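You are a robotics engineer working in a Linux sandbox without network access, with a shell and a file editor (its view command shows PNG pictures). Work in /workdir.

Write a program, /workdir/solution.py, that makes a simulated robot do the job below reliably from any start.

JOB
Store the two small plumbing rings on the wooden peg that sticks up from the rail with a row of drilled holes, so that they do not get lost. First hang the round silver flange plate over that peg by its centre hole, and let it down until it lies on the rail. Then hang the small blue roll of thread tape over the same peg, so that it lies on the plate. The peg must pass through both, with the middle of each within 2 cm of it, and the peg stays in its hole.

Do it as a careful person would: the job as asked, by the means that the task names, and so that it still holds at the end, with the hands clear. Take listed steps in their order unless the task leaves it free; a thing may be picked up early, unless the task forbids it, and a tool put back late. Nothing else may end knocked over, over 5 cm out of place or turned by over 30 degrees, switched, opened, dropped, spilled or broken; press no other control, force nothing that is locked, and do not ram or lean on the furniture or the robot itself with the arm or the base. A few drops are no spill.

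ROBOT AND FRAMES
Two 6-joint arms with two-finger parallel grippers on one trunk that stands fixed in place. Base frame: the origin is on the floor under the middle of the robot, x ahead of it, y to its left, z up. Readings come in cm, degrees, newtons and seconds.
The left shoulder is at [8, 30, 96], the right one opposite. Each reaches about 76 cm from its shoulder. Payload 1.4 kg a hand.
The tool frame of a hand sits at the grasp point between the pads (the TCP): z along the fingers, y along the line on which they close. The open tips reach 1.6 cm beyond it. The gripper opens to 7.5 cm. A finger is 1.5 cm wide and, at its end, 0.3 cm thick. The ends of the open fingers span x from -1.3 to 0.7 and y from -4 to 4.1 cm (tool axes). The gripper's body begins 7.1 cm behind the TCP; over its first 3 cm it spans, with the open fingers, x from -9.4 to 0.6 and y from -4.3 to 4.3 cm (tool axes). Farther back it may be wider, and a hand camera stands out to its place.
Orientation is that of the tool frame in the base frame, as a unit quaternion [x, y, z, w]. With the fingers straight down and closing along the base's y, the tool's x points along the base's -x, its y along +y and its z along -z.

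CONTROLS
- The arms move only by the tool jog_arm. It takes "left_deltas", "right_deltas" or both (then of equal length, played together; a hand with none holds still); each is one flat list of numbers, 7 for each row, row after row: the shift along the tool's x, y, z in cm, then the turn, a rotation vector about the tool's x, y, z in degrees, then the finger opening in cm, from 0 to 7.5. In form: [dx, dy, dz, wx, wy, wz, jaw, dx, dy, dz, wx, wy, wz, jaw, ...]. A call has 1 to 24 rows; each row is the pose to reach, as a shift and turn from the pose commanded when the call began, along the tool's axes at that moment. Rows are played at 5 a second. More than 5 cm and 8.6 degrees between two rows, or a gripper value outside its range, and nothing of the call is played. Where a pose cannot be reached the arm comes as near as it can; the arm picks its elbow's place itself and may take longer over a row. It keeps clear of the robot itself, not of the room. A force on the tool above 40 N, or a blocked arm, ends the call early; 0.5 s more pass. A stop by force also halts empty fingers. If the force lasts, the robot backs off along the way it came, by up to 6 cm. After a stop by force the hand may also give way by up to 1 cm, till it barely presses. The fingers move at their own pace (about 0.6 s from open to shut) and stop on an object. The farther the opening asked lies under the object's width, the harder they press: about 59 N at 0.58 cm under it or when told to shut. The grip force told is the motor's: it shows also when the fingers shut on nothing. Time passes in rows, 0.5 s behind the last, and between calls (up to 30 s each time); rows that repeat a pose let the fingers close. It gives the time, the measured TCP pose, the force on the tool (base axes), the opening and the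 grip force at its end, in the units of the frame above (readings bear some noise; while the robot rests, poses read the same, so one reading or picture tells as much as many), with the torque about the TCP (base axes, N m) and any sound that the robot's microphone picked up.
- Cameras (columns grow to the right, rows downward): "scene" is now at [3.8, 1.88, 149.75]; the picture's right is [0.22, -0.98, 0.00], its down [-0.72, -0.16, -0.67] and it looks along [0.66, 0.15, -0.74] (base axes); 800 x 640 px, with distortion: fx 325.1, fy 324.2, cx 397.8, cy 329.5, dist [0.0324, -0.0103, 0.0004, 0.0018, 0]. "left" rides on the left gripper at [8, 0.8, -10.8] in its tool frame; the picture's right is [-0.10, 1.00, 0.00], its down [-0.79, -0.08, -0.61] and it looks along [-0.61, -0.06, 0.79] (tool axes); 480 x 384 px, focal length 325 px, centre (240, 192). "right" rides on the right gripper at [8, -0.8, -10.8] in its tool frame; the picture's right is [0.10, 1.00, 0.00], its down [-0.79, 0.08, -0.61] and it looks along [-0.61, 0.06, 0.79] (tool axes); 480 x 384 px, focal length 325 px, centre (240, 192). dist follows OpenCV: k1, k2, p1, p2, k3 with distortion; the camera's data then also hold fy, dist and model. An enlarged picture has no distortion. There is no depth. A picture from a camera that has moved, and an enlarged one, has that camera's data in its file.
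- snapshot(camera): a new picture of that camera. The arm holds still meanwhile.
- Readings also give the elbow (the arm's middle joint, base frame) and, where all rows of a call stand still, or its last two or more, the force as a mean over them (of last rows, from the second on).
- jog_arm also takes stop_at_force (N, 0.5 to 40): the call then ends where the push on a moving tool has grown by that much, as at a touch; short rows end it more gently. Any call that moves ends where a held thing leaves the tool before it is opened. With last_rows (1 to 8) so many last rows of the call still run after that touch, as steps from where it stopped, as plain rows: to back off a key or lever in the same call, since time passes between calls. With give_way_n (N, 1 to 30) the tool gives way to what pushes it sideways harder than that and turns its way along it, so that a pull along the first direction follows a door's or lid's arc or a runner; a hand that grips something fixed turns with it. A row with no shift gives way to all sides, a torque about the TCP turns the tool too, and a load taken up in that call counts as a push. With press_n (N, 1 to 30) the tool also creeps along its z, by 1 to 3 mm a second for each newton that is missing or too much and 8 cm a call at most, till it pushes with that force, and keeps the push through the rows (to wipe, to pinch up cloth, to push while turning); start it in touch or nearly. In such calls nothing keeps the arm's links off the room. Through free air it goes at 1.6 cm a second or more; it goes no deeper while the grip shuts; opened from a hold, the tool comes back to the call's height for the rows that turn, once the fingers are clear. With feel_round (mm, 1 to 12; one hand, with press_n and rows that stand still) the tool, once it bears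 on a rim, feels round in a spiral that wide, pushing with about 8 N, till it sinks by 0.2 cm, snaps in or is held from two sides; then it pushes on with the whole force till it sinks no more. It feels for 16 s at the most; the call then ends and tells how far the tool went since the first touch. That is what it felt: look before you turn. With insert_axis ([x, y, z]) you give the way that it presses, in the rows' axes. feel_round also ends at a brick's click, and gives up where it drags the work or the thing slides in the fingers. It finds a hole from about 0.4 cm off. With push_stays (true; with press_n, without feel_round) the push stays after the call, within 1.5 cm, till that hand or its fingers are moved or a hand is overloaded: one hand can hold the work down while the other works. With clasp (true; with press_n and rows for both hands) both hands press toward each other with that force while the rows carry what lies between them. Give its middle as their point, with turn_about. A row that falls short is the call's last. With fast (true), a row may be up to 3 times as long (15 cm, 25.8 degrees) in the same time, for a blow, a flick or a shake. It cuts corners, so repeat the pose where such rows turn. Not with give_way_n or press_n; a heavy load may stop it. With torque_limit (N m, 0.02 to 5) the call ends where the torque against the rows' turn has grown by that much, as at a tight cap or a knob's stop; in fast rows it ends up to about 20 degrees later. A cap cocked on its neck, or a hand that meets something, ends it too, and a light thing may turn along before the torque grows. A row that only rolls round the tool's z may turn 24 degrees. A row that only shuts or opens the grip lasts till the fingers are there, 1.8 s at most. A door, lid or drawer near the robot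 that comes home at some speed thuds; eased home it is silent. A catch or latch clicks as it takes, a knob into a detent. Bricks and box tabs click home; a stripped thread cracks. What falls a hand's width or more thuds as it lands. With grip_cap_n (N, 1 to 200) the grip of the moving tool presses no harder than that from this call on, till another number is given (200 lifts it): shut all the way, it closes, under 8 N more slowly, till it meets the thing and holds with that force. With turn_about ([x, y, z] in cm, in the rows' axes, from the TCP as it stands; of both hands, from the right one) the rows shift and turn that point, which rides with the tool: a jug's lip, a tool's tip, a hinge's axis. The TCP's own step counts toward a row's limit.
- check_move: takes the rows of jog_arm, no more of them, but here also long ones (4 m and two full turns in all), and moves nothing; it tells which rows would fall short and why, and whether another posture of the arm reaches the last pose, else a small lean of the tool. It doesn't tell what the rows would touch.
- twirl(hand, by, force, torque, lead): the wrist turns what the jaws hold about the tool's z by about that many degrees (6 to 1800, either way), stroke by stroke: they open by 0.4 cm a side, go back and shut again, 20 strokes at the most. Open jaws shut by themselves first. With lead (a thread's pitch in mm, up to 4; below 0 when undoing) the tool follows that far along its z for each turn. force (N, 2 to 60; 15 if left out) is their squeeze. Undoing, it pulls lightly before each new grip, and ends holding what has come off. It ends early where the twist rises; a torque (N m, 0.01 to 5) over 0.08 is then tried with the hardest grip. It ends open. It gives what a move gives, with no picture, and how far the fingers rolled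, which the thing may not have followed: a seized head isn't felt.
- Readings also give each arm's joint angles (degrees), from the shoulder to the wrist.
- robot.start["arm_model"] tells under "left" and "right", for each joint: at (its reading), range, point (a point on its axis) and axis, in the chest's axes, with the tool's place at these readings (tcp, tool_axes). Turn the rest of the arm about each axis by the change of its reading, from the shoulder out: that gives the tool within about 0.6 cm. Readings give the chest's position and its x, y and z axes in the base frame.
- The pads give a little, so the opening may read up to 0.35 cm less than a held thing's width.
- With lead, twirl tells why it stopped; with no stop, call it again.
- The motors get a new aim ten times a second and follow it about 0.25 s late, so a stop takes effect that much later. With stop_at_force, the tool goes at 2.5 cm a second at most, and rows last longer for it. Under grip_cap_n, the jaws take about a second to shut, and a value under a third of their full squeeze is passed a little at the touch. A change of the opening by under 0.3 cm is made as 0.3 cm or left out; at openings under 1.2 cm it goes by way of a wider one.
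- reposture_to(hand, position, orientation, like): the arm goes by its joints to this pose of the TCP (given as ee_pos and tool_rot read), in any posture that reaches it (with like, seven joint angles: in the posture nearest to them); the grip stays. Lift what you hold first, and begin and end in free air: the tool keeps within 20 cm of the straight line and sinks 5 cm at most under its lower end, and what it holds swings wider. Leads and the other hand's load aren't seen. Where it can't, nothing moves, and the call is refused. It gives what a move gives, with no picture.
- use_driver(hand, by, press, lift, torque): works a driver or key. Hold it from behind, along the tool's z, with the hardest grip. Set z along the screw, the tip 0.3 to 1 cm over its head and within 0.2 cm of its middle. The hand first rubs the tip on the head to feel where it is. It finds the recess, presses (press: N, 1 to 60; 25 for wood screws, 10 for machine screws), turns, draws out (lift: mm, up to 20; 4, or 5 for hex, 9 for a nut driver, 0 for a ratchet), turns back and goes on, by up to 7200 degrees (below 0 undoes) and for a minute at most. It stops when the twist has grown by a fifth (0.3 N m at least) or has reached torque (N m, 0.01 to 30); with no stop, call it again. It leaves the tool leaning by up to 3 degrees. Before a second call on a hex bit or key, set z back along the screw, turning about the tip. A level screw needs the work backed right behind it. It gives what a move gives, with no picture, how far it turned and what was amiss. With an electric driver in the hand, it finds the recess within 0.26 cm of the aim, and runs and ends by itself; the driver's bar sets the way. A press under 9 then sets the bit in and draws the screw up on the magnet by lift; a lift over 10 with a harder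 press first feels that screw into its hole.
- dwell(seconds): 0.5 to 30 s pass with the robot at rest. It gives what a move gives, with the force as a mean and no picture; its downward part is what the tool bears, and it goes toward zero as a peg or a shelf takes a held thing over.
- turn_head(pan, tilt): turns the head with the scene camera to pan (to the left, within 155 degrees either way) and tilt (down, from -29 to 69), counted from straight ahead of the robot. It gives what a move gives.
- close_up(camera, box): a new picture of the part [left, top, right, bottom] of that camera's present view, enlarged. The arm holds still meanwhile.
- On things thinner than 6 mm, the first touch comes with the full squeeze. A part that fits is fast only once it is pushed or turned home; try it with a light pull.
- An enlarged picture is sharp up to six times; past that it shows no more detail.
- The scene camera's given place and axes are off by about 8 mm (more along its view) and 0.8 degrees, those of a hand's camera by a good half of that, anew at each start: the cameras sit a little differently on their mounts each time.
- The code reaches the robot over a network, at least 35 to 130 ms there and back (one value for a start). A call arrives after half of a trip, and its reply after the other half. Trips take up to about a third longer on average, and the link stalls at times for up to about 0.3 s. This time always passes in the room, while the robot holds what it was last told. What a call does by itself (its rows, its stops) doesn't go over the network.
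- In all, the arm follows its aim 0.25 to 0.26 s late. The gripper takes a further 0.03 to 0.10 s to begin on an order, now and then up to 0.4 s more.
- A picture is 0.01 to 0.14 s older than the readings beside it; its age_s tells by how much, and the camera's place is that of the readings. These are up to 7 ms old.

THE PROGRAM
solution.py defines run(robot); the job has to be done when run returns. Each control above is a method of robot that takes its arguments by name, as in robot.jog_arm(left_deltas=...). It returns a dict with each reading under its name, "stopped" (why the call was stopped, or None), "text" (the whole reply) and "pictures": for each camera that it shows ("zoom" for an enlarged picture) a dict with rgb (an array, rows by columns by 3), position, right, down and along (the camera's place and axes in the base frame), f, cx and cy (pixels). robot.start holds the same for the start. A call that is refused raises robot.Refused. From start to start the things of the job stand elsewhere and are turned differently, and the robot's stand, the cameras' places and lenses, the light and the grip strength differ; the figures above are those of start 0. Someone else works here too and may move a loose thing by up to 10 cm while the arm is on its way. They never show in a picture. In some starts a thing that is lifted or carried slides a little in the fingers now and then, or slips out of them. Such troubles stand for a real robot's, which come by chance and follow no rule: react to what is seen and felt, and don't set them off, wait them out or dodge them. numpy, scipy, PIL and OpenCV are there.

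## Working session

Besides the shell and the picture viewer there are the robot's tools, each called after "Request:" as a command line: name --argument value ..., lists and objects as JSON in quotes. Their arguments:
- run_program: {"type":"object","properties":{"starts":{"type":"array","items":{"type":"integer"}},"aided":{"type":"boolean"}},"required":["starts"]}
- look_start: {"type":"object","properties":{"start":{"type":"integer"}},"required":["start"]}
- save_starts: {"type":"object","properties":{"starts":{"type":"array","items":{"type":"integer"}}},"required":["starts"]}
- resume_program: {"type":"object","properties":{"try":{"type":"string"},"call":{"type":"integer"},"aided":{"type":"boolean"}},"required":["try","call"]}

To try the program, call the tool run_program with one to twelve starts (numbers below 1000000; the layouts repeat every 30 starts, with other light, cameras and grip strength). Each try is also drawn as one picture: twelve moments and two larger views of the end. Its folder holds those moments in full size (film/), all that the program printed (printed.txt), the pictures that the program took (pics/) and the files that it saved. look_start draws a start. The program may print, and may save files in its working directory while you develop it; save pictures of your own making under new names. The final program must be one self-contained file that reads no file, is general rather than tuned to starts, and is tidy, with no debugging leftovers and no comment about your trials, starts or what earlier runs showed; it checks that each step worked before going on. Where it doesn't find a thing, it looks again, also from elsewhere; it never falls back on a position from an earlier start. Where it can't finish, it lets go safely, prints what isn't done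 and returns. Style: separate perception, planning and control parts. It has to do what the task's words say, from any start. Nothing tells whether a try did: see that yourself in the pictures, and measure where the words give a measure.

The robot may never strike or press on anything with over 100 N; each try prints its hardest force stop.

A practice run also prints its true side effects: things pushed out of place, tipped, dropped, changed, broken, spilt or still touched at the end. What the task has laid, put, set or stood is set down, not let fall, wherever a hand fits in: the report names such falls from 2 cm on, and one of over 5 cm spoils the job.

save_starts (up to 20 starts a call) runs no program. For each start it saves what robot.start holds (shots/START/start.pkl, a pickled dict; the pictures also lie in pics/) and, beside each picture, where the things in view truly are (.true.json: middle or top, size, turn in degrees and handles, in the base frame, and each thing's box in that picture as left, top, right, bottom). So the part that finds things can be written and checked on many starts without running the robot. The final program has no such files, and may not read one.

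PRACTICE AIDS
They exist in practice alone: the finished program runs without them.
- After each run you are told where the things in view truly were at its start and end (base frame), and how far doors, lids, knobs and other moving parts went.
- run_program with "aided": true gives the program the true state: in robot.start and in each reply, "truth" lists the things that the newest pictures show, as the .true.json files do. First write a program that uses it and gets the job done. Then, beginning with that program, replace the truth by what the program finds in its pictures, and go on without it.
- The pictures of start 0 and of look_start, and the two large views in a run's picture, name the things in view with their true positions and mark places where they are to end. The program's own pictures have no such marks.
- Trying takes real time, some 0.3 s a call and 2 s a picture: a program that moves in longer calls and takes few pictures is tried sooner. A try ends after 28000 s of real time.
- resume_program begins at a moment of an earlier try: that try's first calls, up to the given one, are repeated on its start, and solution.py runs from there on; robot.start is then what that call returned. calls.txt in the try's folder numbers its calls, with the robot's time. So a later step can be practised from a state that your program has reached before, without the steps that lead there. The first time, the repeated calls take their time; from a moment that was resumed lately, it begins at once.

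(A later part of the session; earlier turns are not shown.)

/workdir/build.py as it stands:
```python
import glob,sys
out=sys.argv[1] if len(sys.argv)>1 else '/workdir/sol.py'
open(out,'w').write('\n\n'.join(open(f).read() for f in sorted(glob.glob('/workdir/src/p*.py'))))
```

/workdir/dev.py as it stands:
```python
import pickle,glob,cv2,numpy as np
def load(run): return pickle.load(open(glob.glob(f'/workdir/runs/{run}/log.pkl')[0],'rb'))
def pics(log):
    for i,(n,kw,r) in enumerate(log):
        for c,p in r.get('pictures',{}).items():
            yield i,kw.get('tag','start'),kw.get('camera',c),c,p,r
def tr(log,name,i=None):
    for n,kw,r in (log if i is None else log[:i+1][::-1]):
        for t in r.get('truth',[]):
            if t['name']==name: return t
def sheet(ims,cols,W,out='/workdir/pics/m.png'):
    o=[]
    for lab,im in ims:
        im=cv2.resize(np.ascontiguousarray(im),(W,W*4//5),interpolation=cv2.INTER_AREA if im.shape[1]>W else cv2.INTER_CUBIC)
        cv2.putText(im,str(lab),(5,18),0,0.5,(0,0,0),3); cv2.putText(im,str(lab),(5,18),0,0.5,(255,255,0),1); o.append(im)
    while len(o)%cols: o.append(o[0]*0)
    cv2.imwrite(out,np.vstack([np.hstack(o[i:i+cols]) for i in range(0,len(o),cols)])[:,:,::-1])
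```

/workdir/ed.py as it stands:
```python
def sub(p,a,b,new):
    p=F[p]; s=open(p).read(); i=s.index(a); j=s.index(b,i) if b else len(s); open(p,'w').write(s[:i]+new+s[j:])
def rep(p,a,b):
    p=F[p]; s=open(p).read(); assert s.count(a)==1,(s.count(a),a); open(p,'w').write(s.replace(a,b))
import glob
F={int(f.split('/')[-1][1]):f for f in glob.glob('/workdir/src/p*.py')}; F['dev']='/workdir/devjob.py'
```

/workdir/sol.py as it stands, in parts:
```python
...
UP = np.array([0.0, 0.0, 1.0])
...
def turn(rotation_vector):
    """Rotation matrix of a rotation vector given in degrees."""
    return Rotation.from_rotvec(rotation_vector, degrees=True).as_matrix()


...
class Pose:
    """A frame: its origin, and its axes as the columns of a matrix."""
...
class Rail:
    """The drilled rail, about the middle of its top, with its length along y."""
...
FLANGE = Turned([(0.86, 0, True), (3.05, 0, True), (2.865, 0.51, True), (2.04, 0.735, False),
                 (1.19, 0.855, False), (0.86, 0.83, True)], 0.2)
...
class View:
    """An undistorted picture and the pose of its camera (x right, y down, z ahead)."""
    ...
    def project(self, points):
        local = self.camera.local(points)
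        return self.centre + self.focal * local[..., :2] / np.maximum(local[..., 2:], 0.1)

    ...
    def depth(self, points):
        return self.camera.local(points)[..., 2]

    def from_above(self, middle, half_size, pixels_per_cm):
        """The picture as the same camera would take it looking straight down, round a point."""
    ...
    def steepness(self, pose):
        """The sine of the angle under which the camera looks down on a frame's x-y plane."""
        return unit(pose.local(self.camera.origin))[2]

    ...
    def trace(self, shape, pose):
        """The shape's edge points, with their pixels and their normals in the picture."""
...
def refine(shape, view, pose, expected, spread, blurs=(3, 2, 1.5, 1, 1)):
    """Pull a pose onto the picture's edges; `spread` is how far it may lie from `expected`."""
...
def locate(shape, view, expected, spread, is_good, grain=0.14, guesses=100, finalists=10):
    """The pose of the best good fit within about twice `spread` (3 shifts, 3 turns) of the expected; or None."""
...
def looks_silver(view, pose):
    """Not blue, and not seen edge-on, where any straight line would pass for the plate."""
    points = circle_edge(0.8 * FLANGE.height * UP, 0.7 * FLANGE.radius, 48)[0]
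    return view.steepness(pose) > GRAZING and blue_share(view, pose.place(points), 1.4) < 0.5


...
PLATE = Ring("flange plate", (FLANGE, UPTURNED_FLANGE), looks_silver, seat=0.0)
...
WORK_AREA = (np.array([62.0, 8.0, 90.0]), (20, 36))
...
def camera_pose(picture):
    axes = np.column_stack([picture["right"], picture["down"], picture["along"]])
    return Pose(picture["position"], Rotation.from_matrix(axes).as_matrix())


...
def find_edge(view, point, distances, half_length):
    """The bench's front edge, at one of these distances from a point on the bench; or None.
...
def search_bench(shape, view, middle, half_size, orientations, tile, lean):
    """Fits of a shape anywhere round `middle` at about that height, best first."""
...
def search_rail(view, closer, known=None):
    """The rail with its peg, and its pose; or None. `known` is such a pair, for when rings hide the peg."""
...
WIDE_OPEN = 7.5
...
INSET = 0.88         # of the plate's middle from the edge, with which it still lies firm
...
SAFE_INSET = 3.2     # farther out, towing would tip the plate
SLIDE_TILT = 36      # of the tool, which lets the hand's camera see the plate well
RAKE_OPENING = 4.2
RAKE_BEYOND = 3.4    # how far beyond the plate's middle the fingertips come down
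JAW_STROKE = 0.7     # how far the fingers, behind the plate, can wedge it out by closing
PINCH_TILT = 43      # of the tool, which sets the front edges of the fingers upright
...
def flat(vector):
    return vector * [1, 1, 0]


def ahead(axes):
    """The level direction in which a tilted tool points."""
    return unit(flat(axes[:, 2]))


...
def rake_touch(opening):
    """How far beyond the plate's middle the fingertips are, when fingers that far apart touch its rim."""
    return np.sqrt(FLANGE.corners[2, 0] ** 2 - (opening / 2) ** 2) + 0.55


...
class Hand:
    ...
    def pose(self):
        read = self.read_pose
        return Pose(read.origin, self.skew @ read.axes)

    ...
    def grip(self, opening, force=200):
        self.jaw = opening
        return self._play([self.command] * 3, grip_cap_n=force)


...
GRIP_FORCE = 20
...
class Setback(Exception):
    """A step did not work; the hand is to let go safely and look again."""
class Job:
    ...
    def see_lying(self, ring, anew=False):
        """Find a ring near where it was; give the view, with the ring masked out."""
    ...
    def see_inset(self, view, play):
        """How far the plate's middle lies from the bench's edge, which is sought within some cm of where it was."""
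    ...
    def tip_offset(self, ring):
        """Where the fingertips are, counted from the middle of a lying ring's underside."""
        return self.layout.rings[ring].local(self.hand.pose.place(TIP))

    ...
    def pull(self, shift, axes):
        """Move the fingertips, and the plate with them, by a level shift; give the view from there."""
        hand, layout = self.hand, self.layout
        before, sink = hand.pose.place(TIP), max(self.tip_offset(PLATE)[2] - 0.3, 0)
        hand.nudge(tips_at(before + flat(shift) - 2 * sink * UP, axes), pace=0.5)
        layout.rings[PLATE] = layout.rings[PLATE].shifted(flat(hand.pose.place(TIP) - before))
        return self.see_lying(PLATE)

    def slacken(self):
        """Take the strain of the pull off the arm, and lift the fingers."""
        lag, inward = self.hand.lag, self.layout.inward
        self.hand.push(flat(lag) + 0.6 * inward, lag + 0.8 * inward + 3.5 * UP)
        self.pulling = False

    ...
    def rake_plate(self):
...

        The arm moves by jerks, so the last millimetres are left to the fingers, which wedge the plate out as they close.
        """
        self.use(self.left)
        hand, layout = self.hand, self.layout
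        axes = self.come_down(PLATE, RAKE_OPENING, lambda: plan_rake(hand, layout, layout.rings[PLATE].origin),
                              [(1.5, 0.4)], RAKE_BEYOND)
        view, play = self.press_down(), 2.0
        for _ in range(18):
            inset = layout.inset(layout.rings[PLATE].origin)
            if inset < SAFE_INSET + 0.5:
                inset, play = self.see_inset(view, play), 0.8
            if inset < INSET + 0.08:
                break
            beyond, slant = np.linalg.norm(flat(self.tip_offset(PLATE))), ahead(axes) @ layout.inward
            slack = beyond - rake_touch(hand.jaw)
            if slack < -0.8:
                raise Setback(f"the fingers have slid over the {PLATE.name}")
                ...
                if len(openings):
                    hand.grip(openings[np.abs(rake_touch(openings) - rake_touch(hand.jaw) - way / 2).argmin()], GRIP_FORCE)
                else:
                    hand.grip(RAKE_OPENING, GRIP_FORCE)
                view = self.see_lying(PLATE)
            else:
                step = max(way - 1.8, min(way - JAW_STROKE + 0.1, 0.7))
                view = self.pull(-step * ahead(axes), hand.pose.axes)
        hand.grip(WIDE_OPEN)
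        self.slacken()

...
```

Request:
run_program --starts '[108,100,107]' --aided true

```text
start 108: the program ran to its end; ended at 126 s after 84 calls; force stops 0; side effects: flange tipped; flange was dropped, not set down; picture: runs/053_start108/film.png
truly, at the start (base frame, cm): pipe flange middle [60.0, -5.0, 90.5], turned 0.0 degrees; fitter's bench top top [98.0, -5.0, 90.0], turned 90.0 degrees; thread tape middle [58.7, 5.6, 90.7], turned 44.0 degrees; shelf pin middle [60.0, -30.0, 90.8], turned 178.0 degrees; sanding disc middle [60.5, 22.0, 90.1], turned 0.0 degrees; wood glue bottle middle [63.0, 37.0, 98.4], turned 60.0 degrees; shelf pin middle [64.3, -22.4, 90.8], turned -163.0 degrees; hardware tray middle [66.0, -35.0, 91.5], turned 90.0 degrees; cup hinge middle [67.5, -27.3, 91.1], turned -177.0 degrees; cup hinge middle [67.4, -35.4, 91.1], turned -171.0 degrees; shelf pin middle [68.3, -22.5, 90.8], turned -171.0 degrees; shelf pin middle [71.7, -22.4, 90.8], turned -165.0 degrees; joining peg middle [70.0, 13.5, 93.7], turned 0.0 degrees; dowelled rail middle [70.0, 11.0, 91.7], turned 90.0 degrees; digital level button middle [77.5, 49.8, 95.0], slid to -0.0 (shut 0.0, open 0.4)
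truly, at the end (base frame, cm): fitter's bench top top [98.0, -5.0, 90.0], turned 90.0 degrees; thread tape middle [58.7, 5.6, 90.7], turned 44.0 degrees; shelf pin middle [60.0, -30.0, 90.8], turned 178.0 degrees; sanding disc middle [60.5, 22.0, 90.1], turned 0.0 degrees; wood glue bottle middle [63.0, 37.0, 98.4], turned 60.0 degrees; shelf pin middle [64.3, -22.4, 90.8], turned -163.0 degrees; hardware tray middle [66.0, -35.0, 91.5], turned 90.0 degrees; cup hinge middle [67.5, -27.3, 91.1], turned -177.0 degrees; cup hinge middle [67.4, -35.4, 91.1], turned -171.0 degrees; shelf pin middle [68.3, -22.5, 90.8], turned -171.0 degrees; sanding disc middle [63.0, 51.0, 90.1], turned 0.0 degrees; shelf pin middle [71.7, -22.4, 90.8], turned -165.0 degrees; joining peg middle [70.0, 13.5, 93.7], turned 0.0 degrees; cabinet knob middle [70.8, -42.3, 91.7], turned 95.0 degrees; dowelled rail middle [70.0, 11.0, 91.7], turned 90.0 degrees; digital level middle [77.0, 57.0, 92.2], turned 92.0 degrees
truly, parts that move: digital level button slides from 0 (shut) to 4 (open) mm: -0 at the start, -0 to -0 on the way, -0 at the end; hinge stile screw slides from 0 (shut) to 14 (open) mm: 0 at the start, 0 to 0 on the way, 0 at the end

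start 100: the program ran to its end; ended at 212 s after 151 calls; force stops 0; side effects: none; picture: runs/053_start100/film.png
truly, at the start (base frame, cm): pipe flange middle [60.0, 5.0, 90.5], turned 0.0 degrees; fitter's bench top top [98.0, 5.0, 90.0], turned 90.0 degrees; thread tape middle [61.7, 17.0, 90.7], turned -78.0 degrees; sanding disc middle [60.5, 32.0, 90.1], turned 0.0 degrees; shelf pin middle [60.0, -20.0, 90.8], turned 178.0 degrees; cabinet knob middle [62.3, -32.0, 91.7], turned 65.0 degrees; hardware tray middle [66.0, -25.0, 91.5], turned 90.0 degrees; cabinet knob middle [66.8, -32.4, 91.7], turned 93.0 degrees; cup hinge middle [67.4, -25.4, 91.1], turned -171.0 degrees; wood glue bottle middle [63.0, 47.0, 98.4], turned 60.0 degrees; shelf pin middle [64.3, -12.4, 90.8], turned -163.0 degrees; cabinet knob middle [70.8, -32.3, 91.7], turned 95.0 degrees; cup hinge middle [67.5, -17.3, 91.1], turned -177.0 degrees; joining peg middle [70.0, 23.5, 93.7], turned 0.0 degrees; dowelled rail middle [70.0, 21.0, 91.7], turned 90.0 degrees; cabinet knob middle [71.2, -36.8, 91.7], turned 110.0 degrees
truly, at the end (base frame, cm): pipe flange middle [53.8, 6.7, 90.5], turned 1.0 degrees; fitter's bench top top [98.0, 5.0, 90.0], turned 90.0 degrees; thread tape middle [61.7, 17.0, 90.7], turned -78.0 degrees; sanding disc middle [60.5, 32.0, 90.1], turned 0.0 degrees; shelf pin middle [60.0, -20.0, 90.8], turned 178.0 degrees; cabinet knob middle [62.3, -32.0, 91.7], turned 65.0 degrees; hardware tray middle [66.0, -25.0, 91.5], turned 90.0 degrees; cabinet knob middle [66.8, -32.4, 91.7], turned 93.0 degrees; cup hinge middle [67.4, -25.4, 91.1], turned -171.0 degrees; joining peg middle [70.0, 23.5, 93.7], turned 0.0 degrees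; dowelled rail middle [70.0, 21.0, 91.7], turned 90.0 degrees; shelf pin middle [64.3, -12.4, 90.8], turned -163.0 degrees; cabinet knob middle [70.8, -32.3, 91.7], turned 95.0 degrees; cup hinge middle [67.5, -17.3, 91.1], turned -177.0 degrees; cabinet knob middle [71.2, -36.8, 91.7], turned 110.0 degrees; shelf pin middle [68.3, -12.5, 90.8], turned -171.0 degrees
truly, parts that move: hinge stile screw slides from 0 (shut) to 14 (open) mm: 0 at the start, 0 to 0 on the way, 0 at the end

start 107: the program ran to its end; ended at 202 s after 134 calls; force stops 0; side effects: flange tipped; flange on the floor; flange was dropped, not set down; picture: runs/053_start107/film.png
truly, at the start (base frame, cm): pipe flange middle [55.0, -5.0, 90.5], turned 0.0 degrees; fitter's bench top top [93.0, -5.0, 90.0], turned 90.0 degrees; thread tape middle [57.4, 7.4, 90.7], turned 107.0 degrees; shelf pin middle [55.0, -30.0, 90.8], turned 178.0 degrees; sanding disc middle [55.5, 22.0, 90.1], turned 0.0 degrees; shelf pin middle [59.3, -22.4, 90.8], turned -163.0 degrees; hardware tray middle [61.0, -35.0, 91.5], turned 90.0 degrees; cup hinge middle [62.5, -27.3, 91.1], turned -177.0 degrees; cabinet knob middle [56.7, -46.8, 91.7], turned 70.0 degrees; cup hinge middle [62.4, -35.4, 91.1], turned -171.0 degrees; shelf pin middle [63.3, -22.5, 90.8], turned -171.0 degrees; sanding disc middle [58.0, 51.0, 90.1], turned 0.0 degrees; shelf pin middle [66.7, -22.4, 90.8], turned -165.0 degrees; joining peg middle [65.0, 13.5, 93.7], turned 0.0 degrees; dowelled rail middle [65.0, 11.0, 91.7], turned 90.0 degrees; digital level button middle [72.5, 49.8, 95.0], slid to -0.0 (shut 0.0, open 0.4)
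truly, at the end (base frame, cm): pipe flange middle [37.9, -3.4, 0.5], turned -68.0 degrees; fitter's bench top top [93.0, -5.0, 90.0], turned 90.0 degrees; thread tape middle [57.4, 7.4, 90.7], turned 107.0 degrees; shelf pin middle [55.0, -30.0, 90.8], turned 178.0 degrees; wood glue bottle middle [58.0, 37.0, 98.4], turned 60.0 degrees; sanding disc middle [55.5, 22.0, 90.1], turned 0.0 degrees; shelf pin middle [59.3, -22.4, 90.8], turned -163.0 degrees; hardware tray middle [61.0, -35.0, 91.5], turned 90.0 degrees; cup hinge middle [62.5, -27.3, 91.1], turned -177.0 degrees; cabinet knob middle [56.7, -46.8, 91.7], turned 70.0 degrees; cup hinge middle [62.4, -35.4, 91.1], turned -171.0 degrees; shelf pin middle [63.3, -22.5, 90.8], turned -171.0 degrees; sanding disc middle [58.0, 51.0, 90.1], turned 0.0 degrees; joining peg middle [65.0, 13.5, 93.7], turned 0.0 degrees; shelf pin middle [66.7, -22.4, 90.8], turned -165.0 degrees; dowelled rail middle [65.0, 11.0, 91.7], turned 90.0 degrees
truly, parts that move: digital level button slides from 0 (shut) to 4 (open) mm: -0 at the start, -0 to -0 on the way, -0 at the end; hinge stile screw slides from 0 (shut) to 14 (open) mm: 0 at the start, 0 to 0 on the way, 0 at the end; drill chuck turns from 0 (shut) to 360 (open) degrees: 0 at the start, 0 to 0 on the way, 0 at the end
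```

```bash
cd /workdir && for d in runs/053_*; do echo == $d; grep -v "^ down\|^ press" $d/dbg.txt | sed 's/array//g' | cut -c1-330; done
```

```text
== runs/053_start100
survey [(([59.8,  4.8, 90.5]), 0, 7.3), (([61.8, 16.7, 90.3]), 0, 9.3)]  0 [60.0, 5.0, 90.5] [61.7, 17.0, 90.7]
RAKE  [w4.2 3.23/3.1 s-0.1] [w4.2 2.54/2.5 s-0.1] [w4.2 1.62/1.8 s-0.1] [w3.3 1.22/1.4 s-0.1] [w2.8 1.04/1.1 s-0.1] [w2.4 0.91/1.0 s-0.1] hd -11 END 1.00 [w7.5 1.03/1.0 s1.7] True
RAKE  [w4.2 1.91/1.7 s1.0] [w4.2 1.88/1.7 s1.0] [w4.2 1.91/1.7 s1.0] [w4.2 1.87/1.7 s0.9] [w4.2 1.81/1.7 s0.3] [w4.2 1.46/1.5 s-0.2] [w3.5 0.79/0.8 s0.2] hd 0 END 0.80 [w7.5 0.79/0.8 s1.7] True
RAKE  [w4.2 1.73/1.5 s1.0] [w4.2 1.72/1.5 s1.0] [w4.2 1.71/1.5 s1.0] [w4.2 1.69/1.5 s0.9] [w4.2 1.65/1.5 s0.3] [w4.2 1.50/1.5 s-0.1] [w3.5 0.93/0.9 s0.0] hd -1 END 0.90 [w7.5 0.97/0.9 s1.8] True
RAKE  [w4.2 2.10/1.9 s1.0] [w4.2 2.10/1.9 s1.0] [w4.2 2.06/1.9 s0.9] [w4.2 2.05/1.9 s0.9] [w4.2 2.08/1.9 s0.3] [w4.2 1.60/1.6 s-0.2] [w3.3 1.06/1.1 s-0.1] [w3.0 0.84/0.9 s-0.1] hd -0 END 0.90 [w7.5 0.92/0.9 s1.7] True
== runs/053_start107
survey [(([54.3, -5.2, 91.4]), 0, 7.3), (([57.1,  7.2, 91.2]), 0, 9.9)]  0 [55.0, -5.0, 90.5] [57.4, 7.4, 90.7]
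RAKE  [w4.2 3.42/3.3 s-0.2] [w4.2 2.65/2.5 s-0.2] [w4.2 1.63/1.8 s-0.2] [w3.2 0.95/1.1 s0.1] hd -21 END 1.10 [w7.5 1.15/1.1 s1.7] False
RAKE  [w4.2 1.91/1.8 s0.8] [w4.2 1.89/1.8 s0.8] [w4.2 1.88/1.8 s0.8] [w4.2 1.91/1.8 s0.8] [w4.2 1.87/1.8 s0.4] [w4.2 1.65/1.6 s0.0] [w3.2 1.24/1.2 s-0.2] [w2.6 1.04/1.0 s-0.2] [w2.2 0.80/0.8 s-0.1] hd 0 END 0.80 [w7.5 0.84/0.8 s1.5] True
RAKE  [w4.2 1.25/1.1 s0.8] [w4.2 1.24/1.1 s0.8] [w4.2 1.21/1.1 s0.8] [w4.2 1.23/1.1 s0.8] [w4.2 1.22/1.1 s0.8] [w4.2 1.10/1.1 s0.7] [w4.2 1.16/1.1 s0.4] [w3.4 0.73/0.6 s-0.0] hd 1 END 0.60 [w7.5 0.65/0.6 s1.6] True
SETBACK the flange plate is not where it was  [w4.2 1.25/1.1 s0.8] [w4.2 1.24/1.1 s0.8] [w4.2 1.21/1.1 s0.8] [w4.2 1.23/1.1 s0.8] [w4.2 1.22/1.1 s0.8] [w4.2 1.10/1.1 s0.7] [w4.2 1.16/1.1 s0.4] [w3.4 0.73/0.6 s-0.0] hd 1 END 0.60 [w7.5 0.65/0.6 s1.6] [37.9, -3.4, 0.5]180 [57.4, 7.4, 90.7]
survey [(([57.1,  7.2, 91.3]), 0, 10.0)]  0 [37.9, -3.4, 0.5]180 [57.4, 7.4, 90.7]
== runs/053_start108
survey [(([59.4, -5.4, 91.4]), 0, 7.1), (([58.5,  5.2, 91. ]), 0, 6.2)]  0 [60.0, -5.0, 90.5] [58.7, 5.6, 90.7]
RAKE  [w4.2 4.38/4.2 s0.8] [w4.2 2.74/2.6 s-0.1] [w4.2 2.13/2.0 s-0.1] [w4.2 1.25/1.3 s-0.2] [w3.8 1.04/1.1 s-0.2] [w3.4 0.81/0.8 s0.1] hd -20 END 0.80 [w7.5 0.89/0.8 s4.0] True
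SETBACK the flange plate is not where it was  [w4.2 4.38/4.2 s0.8] [w4.2 2.74/2.6 s-0.1] [w4.2 2.13/2.0 s-0.1] [w4.2 1.25/1.3 s-0.2] [w3.8 1.04/1.1 s-0.2] [w3.4 0.81/0.8 s0.1] hd -20 END 0.80 [w7.5 0.89/0.8 s4.0] [17.1, -10.4, 5.0]180 [58.7, 5.6, 90.7]
survey [(([58.5,  5.2, 91. ]), 0, 6.2)]  0 - [58.7, 5.6, 90.7]
```

```bash
cd /workdir && cat > e6.py <<'EOF'
from ed import *
rep(5,'''RAKE_OPENING = 4.2
RAKE_BEYOND = 3.4 ''','''RAKE_OPENING = 4.5
RAKE_BEYOND = 3.3 ''')
rep(5,'JAW_STROKE = 0.7 ','JAW_STROKE = 1.0 ')
sub(7,'''        for _ in range(18):
            inset = layout''','''        hand.grip(WIDE_OPEN)
        self.slacken()''','''        for _ in range(26):
            inset = layout.inset(layout.rings[PLATE].origin)
            if inset < SAFE_INSET + 0.5:
                inset, play = self.see_inset(view, play), 0.8
            if inset < INSET + 0.05:
                break
            slack = np.linalg.norm(flat(self.tip_offset(PLATE))) - rake_touch(hand.jaw)
            if slack < -0.8:
                raise Setback(f"the fingers have slid over the {PLATE.name}")
            way = max(slack, 0) + (inset - INSET) / (ahead(axes) @ layout.inward)
            if hand.jaw < RAKE_OPENING or way < JAW_STROKE + 0.1:
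                hand.grip(hand.jaw - 0.35 if hand.jaw > 1.6 else RAKE_OPENING, GRIP_FORCE)
                view = self.see_lying(PLATE)
            else:
                step = max(way - JAW_STROKE - 0.9, np.clip(way - JAW_STROKE + 0.1, 0.35, 0.7))
                view = self.pull(-step * ahead(axes), hand.pose.axes)
''')
EOF
python e6.py && python build.py && ls runs/047_start106/pics | head -8; cat runs/047_start106/pics/001_zoom.json; cat lib.py | head -70; cat replay.py
```

```text
000_left.json
000_left.png
000_right.json
000_right.png
000_scene.json
000_scene.png
002_left.json
002_left.png
import numpy as np, pickle
from scipy.spatial.transform import Rotation as Rot
from scipy.optimize import least_squares
BASE=np.array([6.,30.])
def tool_rot(az,tilt,roll=0):
    a,t=np.radians([az,tilt])
    z=np.array([np.sin(t)*np.cos(a),np.sin(t)*np.sin(a),-np.cos(t)])
    y=np.array([-np.sin(a),np.cos(a),0])
    return np.column_stack([np.cross(y,z),y,z])@Rot.from_euler('z',roll,degrees=True).as_matrix()
def azim(p): return np.degrees(np.arctan2(p[1]-BASE[1],p[0]-BASE[0]))
class Kin:
    def __init__(s,start,hand='left'):
        m=start['arm_model'][hand]; s.at=np.array(m['at']); s.pt=np.array(m['point'])+start['chest position']; s.ax=np.array(m['axis'])
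        s.tcp=np.array(m['tcp'])+start['chest position']; s.R=np.array(m['tool_axes']).T; s.rng=np.array(m['range'])
    def fk(s,q):
        p=s.tcp.copy(); R=s.R.copy()
        for i in range(6,-1,-1):
            if i==2: continue
            r=Rot.from_rotvec(s.ax[i]/np.linalg.norm(s.ax[i])*np.radians(q[i]-s.at[i])).as_matrix()
            p=s.pt[i]+r@(p-s.pt[i]); R=r@R
        return p,R
    def ik(s,p,R,q0=None):
        idx=[0,1,3,4,5,6]
        def f(x):
            q=np.zeros(7); q[idx]=x; pp,RR=s.fk(q)
            return np.r_[pp-p,Rot.from_matrix(RR@R.T).as_rotvec()*20]
        q0=s.at if q0 is None else q0
        lo=s.rng[idx,0].copy(); lo[2]=14
        r=least_squares(f,np.array(q0)[idx],bounds=(lo,s.rng[idx,1]))
        q=np.zeros(7); q[idx]=r.x
        return q,np.linalg.norm(r.fun)
def px(p,X):
    d=np.array(X)-p['position']; z=d@p['along']
    return np.array([p['cx']+p['f']*(d@p['right'])/z, p['cy']+p['f']*(d@p['down'])/z])
class Arm:
    def __init__(s,robot,hand='left'):
        s.robot=robot; s.hand=hand; s.r=robot.start; s.jaw=7.5; s.log=[]
        s.cp,s.cR=s.p.copy(),s.R.copy()
    @property
    def p(s): return np.array(s.r[s.hand+'_ee_pos'])
    @property
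    def R(s): return Rot.from_quat(s.r[s.hand+'_tool_rot']).as_matrix()
    def cmd(s,p,R=None,jaw=None,step=3.,hold=0,**kw):
        R=s.cR if R is None else R
        jaw=s.jaw if jaw is None else jaw
        d=s.cR.T@(np.array(p)-s.cp); w=np.degrees(Rot.from_matrix(s.cR.T@R).as_rotvec())
        n=max(1,int(np.ceil(max(np.linalg.norm(d)/step,np.linalg.norm(w)/6))))
        rows=[np.r_[d*k/n,w*k/n,jaw] for k in range(1,n+1)]
        rows+=[rows[-1]]*hold
        s.r=s.robot.jog_arm(**{s.hand+'_deltas':[float(v) for v in np.concatenate(rows)]},**kw)
        s.cp,s.cR,s.jaw=np.array(p,float),R,jaw
        s.show()
        return s.r
    def show(s):
        r=s.r;h=s.hand
        print('t',r['time'],'cmd',s.cp.round(2),'err',(s.p-s.cp).round(2),'rot',np.degrees(Rot.from_matrix(s.cR.T@s.R).as_rotvec()).round(1),'F',r[h+'_wrist_force'],'T',r[h+'_ft_torque'],'jaw',r[h+'_opening'],r[h+'_gripper_force'],'q',r[h+'_joint angles'],r['stopped'] or '')
    def go(s,p,R=None,**kw):
        R=s.R if R is None else R
        return s.cmd(s.cp+np.array(p)-s.p,R@s.R.T@s.cR,**kw)
def truth(r,n):
    for t in r['truth']:
        if t['name']==n: return t
def zoom_at(robot,cam,pic,X,w):
    u,v=px(pic,X); H,W=pic['rgb'].shape[:2]
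    u=np.clip(u,w,W-w); v=np.clip(v,.8*w,H-.8*w)
    return robot.close_up(camera=cam,box=[float(u-w),float(v-w*.8),float(u+w),float(v+w*.8)])
NAMES=['pipe flange','thread tape','joining peg','dowelled rail']
class Rec:
    """Wraps the robot: keeps every reply."""
    def __init__(s,robot):
import sys; sys.path.insert(0,'/workdir')
from dev import load
class Done(Exception): pass
class Replay:
    class Refused(Exception): pass
    def __init__(s,run,last):
        s.log=load(run); s.start=s.log[0][2]; s.i=0; s.last=last
    def __getattr__(s,n):
        def g(**kw):
            s.i+=1
            if s.i>s.last: raise Done()
            m,k,r=s.log[s.i]; assert m==n,(s.i,m,n)
            return dict(r,text='')
        return gcat: runs/047_start106/pics/001_zoom.json: No such file or directory
```

```bash
cd /workdir && cat dev.py; sed -n 70,100p lib.py; ls runs/*/log.pkl | sed 's/runs.//;s/.log.pkl//' | tr '\n' ' '; ls runs/047_start106/pics | grep -v json | tr '\n' ' '; cat runs/047_start106/pics/002_left.json
```

```text
import pickle,glob,cv2,numpy as np
def load(run): return pickle.load(open(glob.glob(f'/workdir/runs/{run}/log.pkl')[0],'rb'))
def pics(log):
    for i,(n,kw,r) in enumerate(log):
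        for c,p in r.get('pictures',{}).items():
            yield i,kw.get('tag','start'),kw.get('camera',c),c,p,r
def tr(log,name,i=None):
    for n,kw,r in (log if i is None else log[:i+1][::-1]):
        for t in r.get('truth',[]):
            if t['name']==name: return t
def sheet(ims,cols,W,out='/workdir/pics/m.png'):
    o=[]
    for lab,im in ims:
        im=cv2.resize(np.ascontiguousarray(im),(W,W*4//5),interpolation=cv2.INTER_AREA if im.shape[1]>W else cv2.INTER_CUBIC)
        cv2.putText(im,str(lab),(5,18),0,0.5,(0,0,0),3); cv2.putText(im,str(lab),(5,18),0,0.5,(255,255,0),1); o.append(im)
    while len(o)%cols: o.append(o[0]*0)
    cv2.imwrite(out,np.vstack([np.hstack(o[i:i+cols]) for i in range(0,len(o),cols)])[:,:,::-1])
    def __init__(s,robot):
        s._r=robot; s.start=robot.start; s.Refused=robot.Refused; s.log=[('start',{},s._strip(robot.start))]; s.tag=''
    def _strip(s,r):
        d={k:v for k,v in r.items() if k not in('text',)}
        if 'truth' in d: d['truth']=[t for t in d['truth'] if t['name'] in NAMES]
        return d
    def __getattr__(s,n):
        f=getattr(s._r,n)
        def g(**kw):
            r=f(**kw); s.log.append((n,dict(kw,tag=s.tag),s._strip(r))); return r
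        return g
    def save(s): pickle.dump(s.log,open('log.pkl','wb'))
010_start31 010_start32 010_start33 010_start34 010_start39 010_start40 010_start45 010_start47 010_start48 010_start51 011_start31 011_start45 012_start45 013_start33 014_start33 015_start32 016_start32 017_start35 018_start35 019_start35 019_start48 020_start35 020_start37 020_start41 020_start42 020_start43 021_start42 022_start41 023_start34 023_start48 024_start34 024_start35 024_start37 024_start48 025_start34 025_start35 025_start48 026_start35 027_start35 027_start48 028_start0 028_start45 029_start34 029_start45 030_start31 030_start34 030_start39 031_start31 031_start39 031_start48 034_start60 034_start61 034_start69 034_start75 036_start60 036_start62 036_start63 036_start75 043_start60 044_start76 044_start77 044_start78 044_start79 044_start80 044_start81 044_start82 044_start83 044_start84 044_start85 045_start60 048_start106 048_start108 048_start92 052_start100 052_start107 052_start108 053_start100 053_start107 053_start108 000_left.png 000_right.png 000_scene.png 002_left.png 003_zoom.png 004_zoom.png 005_zoom.png 007_zoom.png 009_left.png 013_left.png 016_left.png 018_left.png 020_left.png 023_left.png 025_left.png 028_left.png 033_left.png 036_left.png 038_left.png 040_left.png 043_left.png 045_left.png 047_left.png 050_left.png 052_left.png 059_left.png 062_left.png 064_left.png 066_left.png 069_left.png 071_left.png 077_left.png 079_left.png 088_zoom.png 089_zoom.png 091_zoom.png 092_zoom.png 094_left.png 098_left.png 100_left.png 103_left.png 105_left.png 107_left.png 110_left.png 112_left.png 117_left.png 119_left.png 121_left.png 124_left.png 126_left.png 128_left.png 130_left.png 132_left.png 135_left.png 142_left.png 144_left.png 146_left.png 148_left.png 152_zoom.png 153_zoom.png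 154_zoom.png 157_scene.png 158_zoom.png 159_zoom.png 160_zoom.png 162_scene.png 163_zoom.png 164_zoom.png 165_zoom.png 166_zoom.png 167_zoom.png 169_left.png 172_left.png 174_left.png 177_left.png 180_zoom.png 181_zoom.png 182_zoom.png 184_zoom.png 185_zoom.png 187_scene.png 188_zoom.png 189_zoom.png 190_zoom.png 192_scene.png 193_zoom.png 194_zoom.png 195_zoom.png 197_left.png 200_left.png 202_left.png 204_left.png 208_zoom.png 209_zoom.png 210_zoom.png 212_scene.png 213_zoom.png 214_zoom.png 215_zoom.png 217_scene.png 218_zoom.png 219_zoom.png 220_zoom.png 222_left.png 224_left.png 227_left.png 229_left.png 232_zoom.png 233_zoom.png 235_zoom.png 236_zoom.png 237_zoom.png 239_scene.png 240_zoom.png 241_zoom.png 242_zoom.png 244_scene.png 245_zoom.png 246_zoom.png 247_zoom.png 249_left.png 251_left.png 254_left.png 256_left.png 259_zoom.png 260_zoom.png 261_zoom.png 264_scene.png 265_zoom.png 266_zoom.png 267_zoom.png 269_scene.png 270_zoom.png 271_zoom.png 272_zoom.png 273_zoom.png 275_left.png 277_left.png 280_left.png 282_left.png {"position": [30.8, 30.81, 106.65], "right": [0.0899, 0.9952, 0.0378], "down": [0.4727, -0.076, 0.878], "along": [0.8767, -0.061, -0.4773], "f": 325.0, "cx": 240.0, "cy": 192.0, "age_s": 0.105}
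```

```bash
cd /workdir && cat > c1.py <<'EOF'
import glob,json,pickle,os
from sol import *
from dev import sheet
def pic(f):
    d=json.load(open(f[:-4]+'.json')); d['rgb']=cv2.imread(f)[:,:,::-1].copy()
    for k in('position','right','down','along'): d[k]=np.array(d[k])
    return d
if __name__=='__main__':
  out={}
  for d in sorted(glob.glob('runs/04[67]_*')):
    z=sorted(glob.glob(d+'/pics/*_zoom.png'))
    p=pic(z[0]); v=View(p,camera_pose(p)); q=[pic(z[1])]*3
    def closer(*a): return View(q[0],camera_pose(q[0]))
    rail,pose=search_rail(v,closer)
    edge=find_edge(v, pose.origin - Rail.HEIGHT * UP, np.arange(4, 30, 0.1), 25)
    out[d]=(p,rail.peg_hole,pose.origin,pose.axes,edge.origin,edge.axes)
  pickle.dump(out,open('cache/tops.pkl','wb'))
EOF
python c1.py && cat > c2.py <<'EOF'
import pickle
from sol import *
from dev import sheet
ims=[]
for d,(p,h,o,a,eo,ea) in list(pickle.load(open('cache/tops.pkl','rb')).items())[::2][:9]:
    v=View(p,camera_pose(p)); mid=np.r_[WORK_AREA[0][:2],o[2]-Rail.HEIGHT]
    t=v.from_above(mid,(28.8,36),6); ims.append((d[-8:],t.rgb))
sheet(ims,3,432)
EOF
python c2.py
```

```text
(no output)
```

View /workdir/pics/m.png

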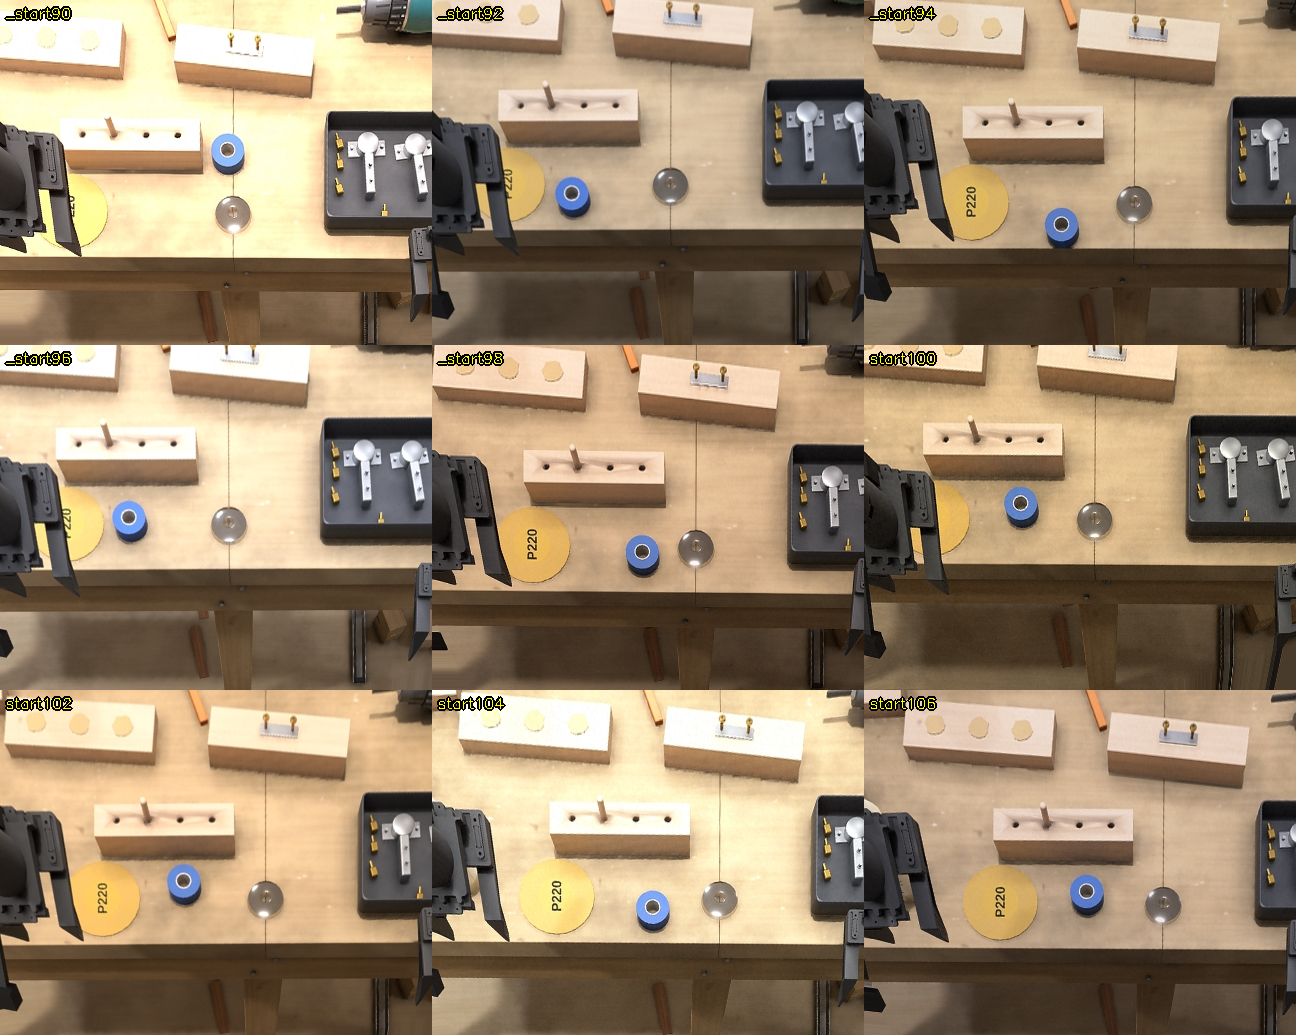

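```bash
cd /workdir && cat > c3.py <<'EOF'
from dev import *
log=load('048_start106')
ims=[]
for i,tag,cam,c,p,r in pics(log):
    t=tr(log,'pipe flange',i)
    if 60<i<130: print(i,tag,c,t and (t['centre'],t['tilt']),end=' | ')
EOF
python c3.py; cut -c1-170 runs/048_start106/dbg.txt | sed 's/array//g' | grep -v "  pull\|  pinch" | head -30
```

```text
63 pinch left ([55.7, -5.0, 93.8], 1) | 67 survey zoom ([59.4, 8.1, 91.7], 24) | 68 survey zoom ([59.4, 8.1, 91.7], 24) | 69 survey zoom ([59.4, 8.1, 91.7], 24) | 71 survey scene ([59.4, 8.1, 91.7], 24) | 72 survey zoom ([59.4, 8.1, 91.7], 24) | 73 survey zoom ([59.4, 8.1, 91.7], 24) | 74 survey zoom ([59.4, 8.1, 91.7], 24) | 76 survey scene ([59.4, 8.1, 91.7], 24) | 77 survey zoom ([59.4, 8.1, 91.7], 24) | 78 survey zoom ([59.4, 8.1, 91.7], 24) | 79 survey zoom ([59.4, 8.1, 91.7], 24) | 80 survey zoom ([59.4, 8.1, 91.7], 24) | 81 survey zoom ([59.4, 8.1, 91.7], 24) | 83 inspect left ([59.4, 8.1, 91.7], 24) | 85 inspect left ([59.4, 8.1, 91.7], 24) | 87 inspect left ([59.4, 8.1, 91.7], 24) | 89 inspect left ([59.4, 8.1, 91.7], 24) | 92 survey zoom ([59.4, 8.1, 91.7], 24) | 93 survey zoom ([59.4, 8.1, 91.7], 24) | 94 survey zoom ([59.4, 8.1, 91.7], 24) | 96 survey scene ([59.4, 8.1, 91.7], 24) | 97 survey zoom ([59.4, 8.1, 91.7], 24) | 98 survey zoom ([59.4, 8.1, 91.7], 24) | 99 survey zoom ([59.4, 8.1, 91.7], 24) | 101 survey scene ([59.4, 8.1, 91.7], 24) | 102 survey zoom ([59.4, 8.1, 91.7], 24) | 103 survey zoom ([59.4, 8.1, 91.7], 24) | 104 survey zoom ([59.4, 8.1, 91.7], 24) | 106 inspect left ([59.4, 8.1, 91.7], 24) | 108 inspect left ([59.4, 8.1, 91.7], 24) | 110 inspect left ([59.4, 8.1, 91.7], 24) | 112 inspect left ([59.4, 8.1, 91.7], 24) | 115 survey zoom ([59.4, 8.1, 91.7], 24) | 116 survey zoom ([59.4, 8.1, 91.7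], 24) | 117 survey zoom ([59.4, 8.1, 91.7], 24) | 118 survey zoom ([59.4, 8.1, 91.7], 24) | 119 survey zoom ([59.4, 8.1, 91.7], 24) | 121 survey scene ([59.4, 8.1, 91.7], 24) | 122 survey zoom ([59.4, 8.1, 91.7], 24) | 123 survey zoom ([59.4, 8.1, 91.7], 24) | 124 survey zoom ([59.4, 8.1, 91.7], 24) | 126 survey scene ([59.4, 8.1, 91.7], 24) | 127 survey zoom ([59.4, 8.1, 91.7], 24) | 128 survey zoom ([59.4, 8.1, 91.7], 24) | 129 survey zoom ([59.4, 8.1, 91.7], 24) | survey [(([55. , -4.9, 89.7]), 0, 7.5), (([56.5,  7.6, 89.5]), 0, 8.9)]  0 [55.0, -5.0, 90.5] [56.2, 7.5, 90.7]
 down flan 4 [-0.42 -0.1   1.06] l t30 tr[39.  0.] op0.0 9.5N el43
 press [-0.06 -0.04  0.19] [5.0, -3.8, 4.2]
 down flan 3 [ 3.92 -0.05  1.93] l t52 tr[45. -0.] op2.99 0.0N el42
 press [ 3.97 -0.11  0.22] [3.6, -2.3, 6.1]
   inset 4.08 true 3.9 head 0.5
   inset 2.54 true 2.5 head 1.0
   inset 1.82 true 1.9 head 2.5
   inset 1.20 true 1.3 head 2.0
   inset 0.83 true 1.0 head 1.5
   inset 0.99 true 1.0 head 0.0
pinched [-1.42 -0.06 -1.54] l t98 tr[43. -0.] op5.88 18.7N el33 [55.7, -5.0, 93.8]1 [56.2, 7.5, 90.7]
SETBACK the flange plate is not between the fingers l t102 tr[44.  0.] op4.39 0.0N el74 [59.4, 8.1, 91.7]24 [56.1, 7.5, 90.7]
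survey [(([56.4,  7.6, 89.5]), 0, 8.9)]  0 [59.4, 8.1, 91.7]24 [56.1, 7.5, 90.7]
SETBACK the flange plate is not to be seen l t156 tr[24.  0.] op7.51 0.0N el76 [59.4, 8.1, 91.7]24 [56.1, 7.5, 90.7]
survey [(([56.4,  7.5, 89.4]), 0, 8.9)]  0 [59.4, 8.1, 91.7]24 [56.1, 7.5, 90.7]
SETBACK the flange plate is not to be seen l t212 tr[24.  0.] op7.51 0.1N el76 [59.4, 8.1, 91.7]24 [56.1, 7.5, 90.7]
survey [(([56.4,  7.6, 89.4]), 0, 8.9)]  0 [59.4, 8.1, 91.7]24 [56.1, 7.5, 90.7]
SETBACK the flange plate is not to be seen l t272 tr[24.  0.] op7.51 0.0N el76 [59.4, 8.1, 91.7]24 [56.1, 7.5, 90.7]
survey [(([56.4,  7.6, 89.5]), 0, 8.9)]  0 [59.4, 8.1, 91.7]24 [56.1, 7.5, 90.7]
SETBACK the flange plate is not to be seen l t332 tr[24.  0.] op7.51 0.1N el76 [59.4, 8.1, 91.7]24 [56.1, 7.5, 90.7]
survey [(([56.5,  7.5, 89.4]), 0, 9.0)]  0 [59.4, 8.1, 91.7]24 [56.1, 7.5, 90.7]
SETBACK the flange plate is not to be seen l t392 tr[25.  0.] op7.51 0.1N el76 [59.4, 8.1, 91.7]24 [56.1, 7.5, 90.7]
END l t400 tr[24.  0.] op7.51 0.0N el90 [59.4, 8.1, 91.7]24 [56.1, 7.5, 90.7]
```

```bash
cd /workdir && cat > c3.py <<'EOF'
from dev import *
from sol import *
log=load('048_start106')
ims=[]
for i,tag,cam,c,p,r in pics(log):
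    if i in(67,69,83,85,87,89):
        v=View(p,camera_pose(p)); u=v.project(np.array([59.4,8.1,91.7])); h=int(v.focal*8/v.depth(np.array([59.4,8.1,91.7])))
        im=cv2.getRectSubPix(p['rgb'],(2*h,int(1.6*h)),tuple(map(float,u))); ims.append((i,im))
sheet(ims,3,400)
EOF
python c3.py
```

```text
(no output)
```

View /workdir/pics/m.png

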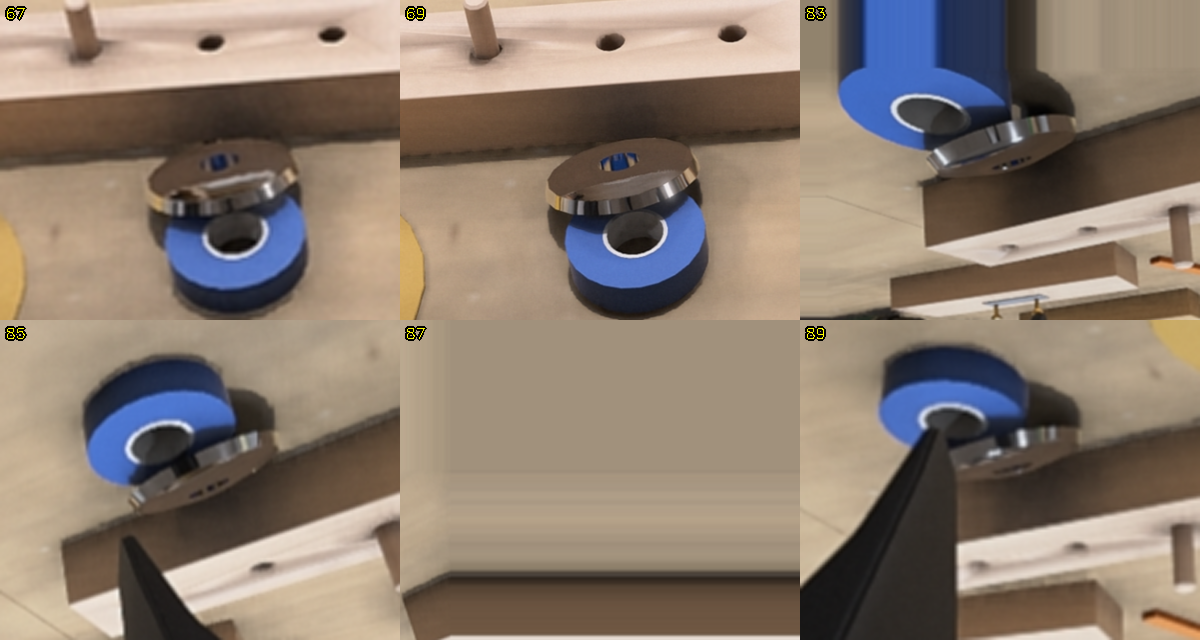

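```bash
cd /workdir && cat > c4.py <<'EOF'
from dev import *
from sol import *
import time
np.set_printoptions(precision=2,suppress=True)
log=load('048_start106')
V={i:View(p,camera_pose(p)) for i,tag,cam,c,p,r in pics(log) if i in(67,69,83,85)}
T=Pose([59.6,8.2,90.3],turn([0,24,0]))
ims=[]
for i in (67,69):
    v=V[i]
    p=locate(FLANGE,v,T,[1,1,1,8,8,.1],lambda f:True,guesses=200,finalists=20); f=refine(FLANGE,v,p,p,[1,1,1,8,8,.1])
    print(i,f.pose.origin,f.pose.axes[:,2],f.pose.lean,f.support,f.points,v.steepness(f.pose),looks_silver(v,f.pose))
    im=v.rgb.copy()
    for q in v.trace(FLANGE,f.pose)[1]: cv2.circle(im,tuple(q.round().astype(int)),0,(255,0,0))
    u=v.project(T.origin); h=int(v.focal*8/v.depth(T.origin)); ims.append((i,cv2.getRectSubPix(im,(2*h,int(1.6*h)),tuple(map(float,u)))))
sheet(ims,2,500)
v=V[67]; middle,half=WORK_AREA
leaning = [turn(heading * UP) @ turn([lean, 0, 0]) for heading in range(0, 360, 45) for lean in (18, 36)]
t=time.time()
fs=search_bench(FLANGE,v,np.r_[middle[:2],89.5+1.5],half,leaning,12,8); print(time.time()-t)
for f in fs[:12]: print(f.pose.origin,round(f.pose.lean),round(f.support,2),f.points,looks_silver(v,f.pose))
print([ (k,f.pose.origin,round(f.pose.lean),round(f.support,2)) for k,f in enumerate(fs) if np.linalg.norm(f.pose.origin-T.origin)<4])
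EOF
python c4.py
```

```text
67 [59.17  7.32 90.62] [0.39 0.07 0.92] 23.35562240416251 0.6651621752784215 179 0.40182201053034017 True
69 [58.56  7.23 91.31] [0.4  0.08 0.91] 23.893477749170298 0.711554024652139 178 0.39311888645721943 True
1.565338373184204
[58.9  17.3  92.62] 47 0.63 261 False
[57.21  6.92 88.82] 26 0.59 201 False
[74.28 14.71 92.94] 30 0.58 186 False
[54.87  6.46 91.61] 25 0.57 189 False
[56.79  6.97 89.48] 21 0.55 195 False
[74.89  0.21 93.  ] 41 0.53 251 False
[55.54  6.73 92.78] 52 0.52 213 False
[55.54  6.73 92.79] 52 0.52 213 False
[77.34 32.59 91.54] 29 0.52 188 False
[77.31 32.57 91.56] 29 0.52 188 False
[58.3   7.13 86.58] 19 0.52 180 False
[ 73.98 -16.02  90.14] 40 0.51 187 False
[(1, array([57.21,  6.92, 88.82]), 26, np.float64(0.59)), (4, array([56.79,  6.97, 89.48]), 21, np.float64(0.55)), (15, array([56.26,  6.87, 91.86]), 41, np.float64(0.45))]
```

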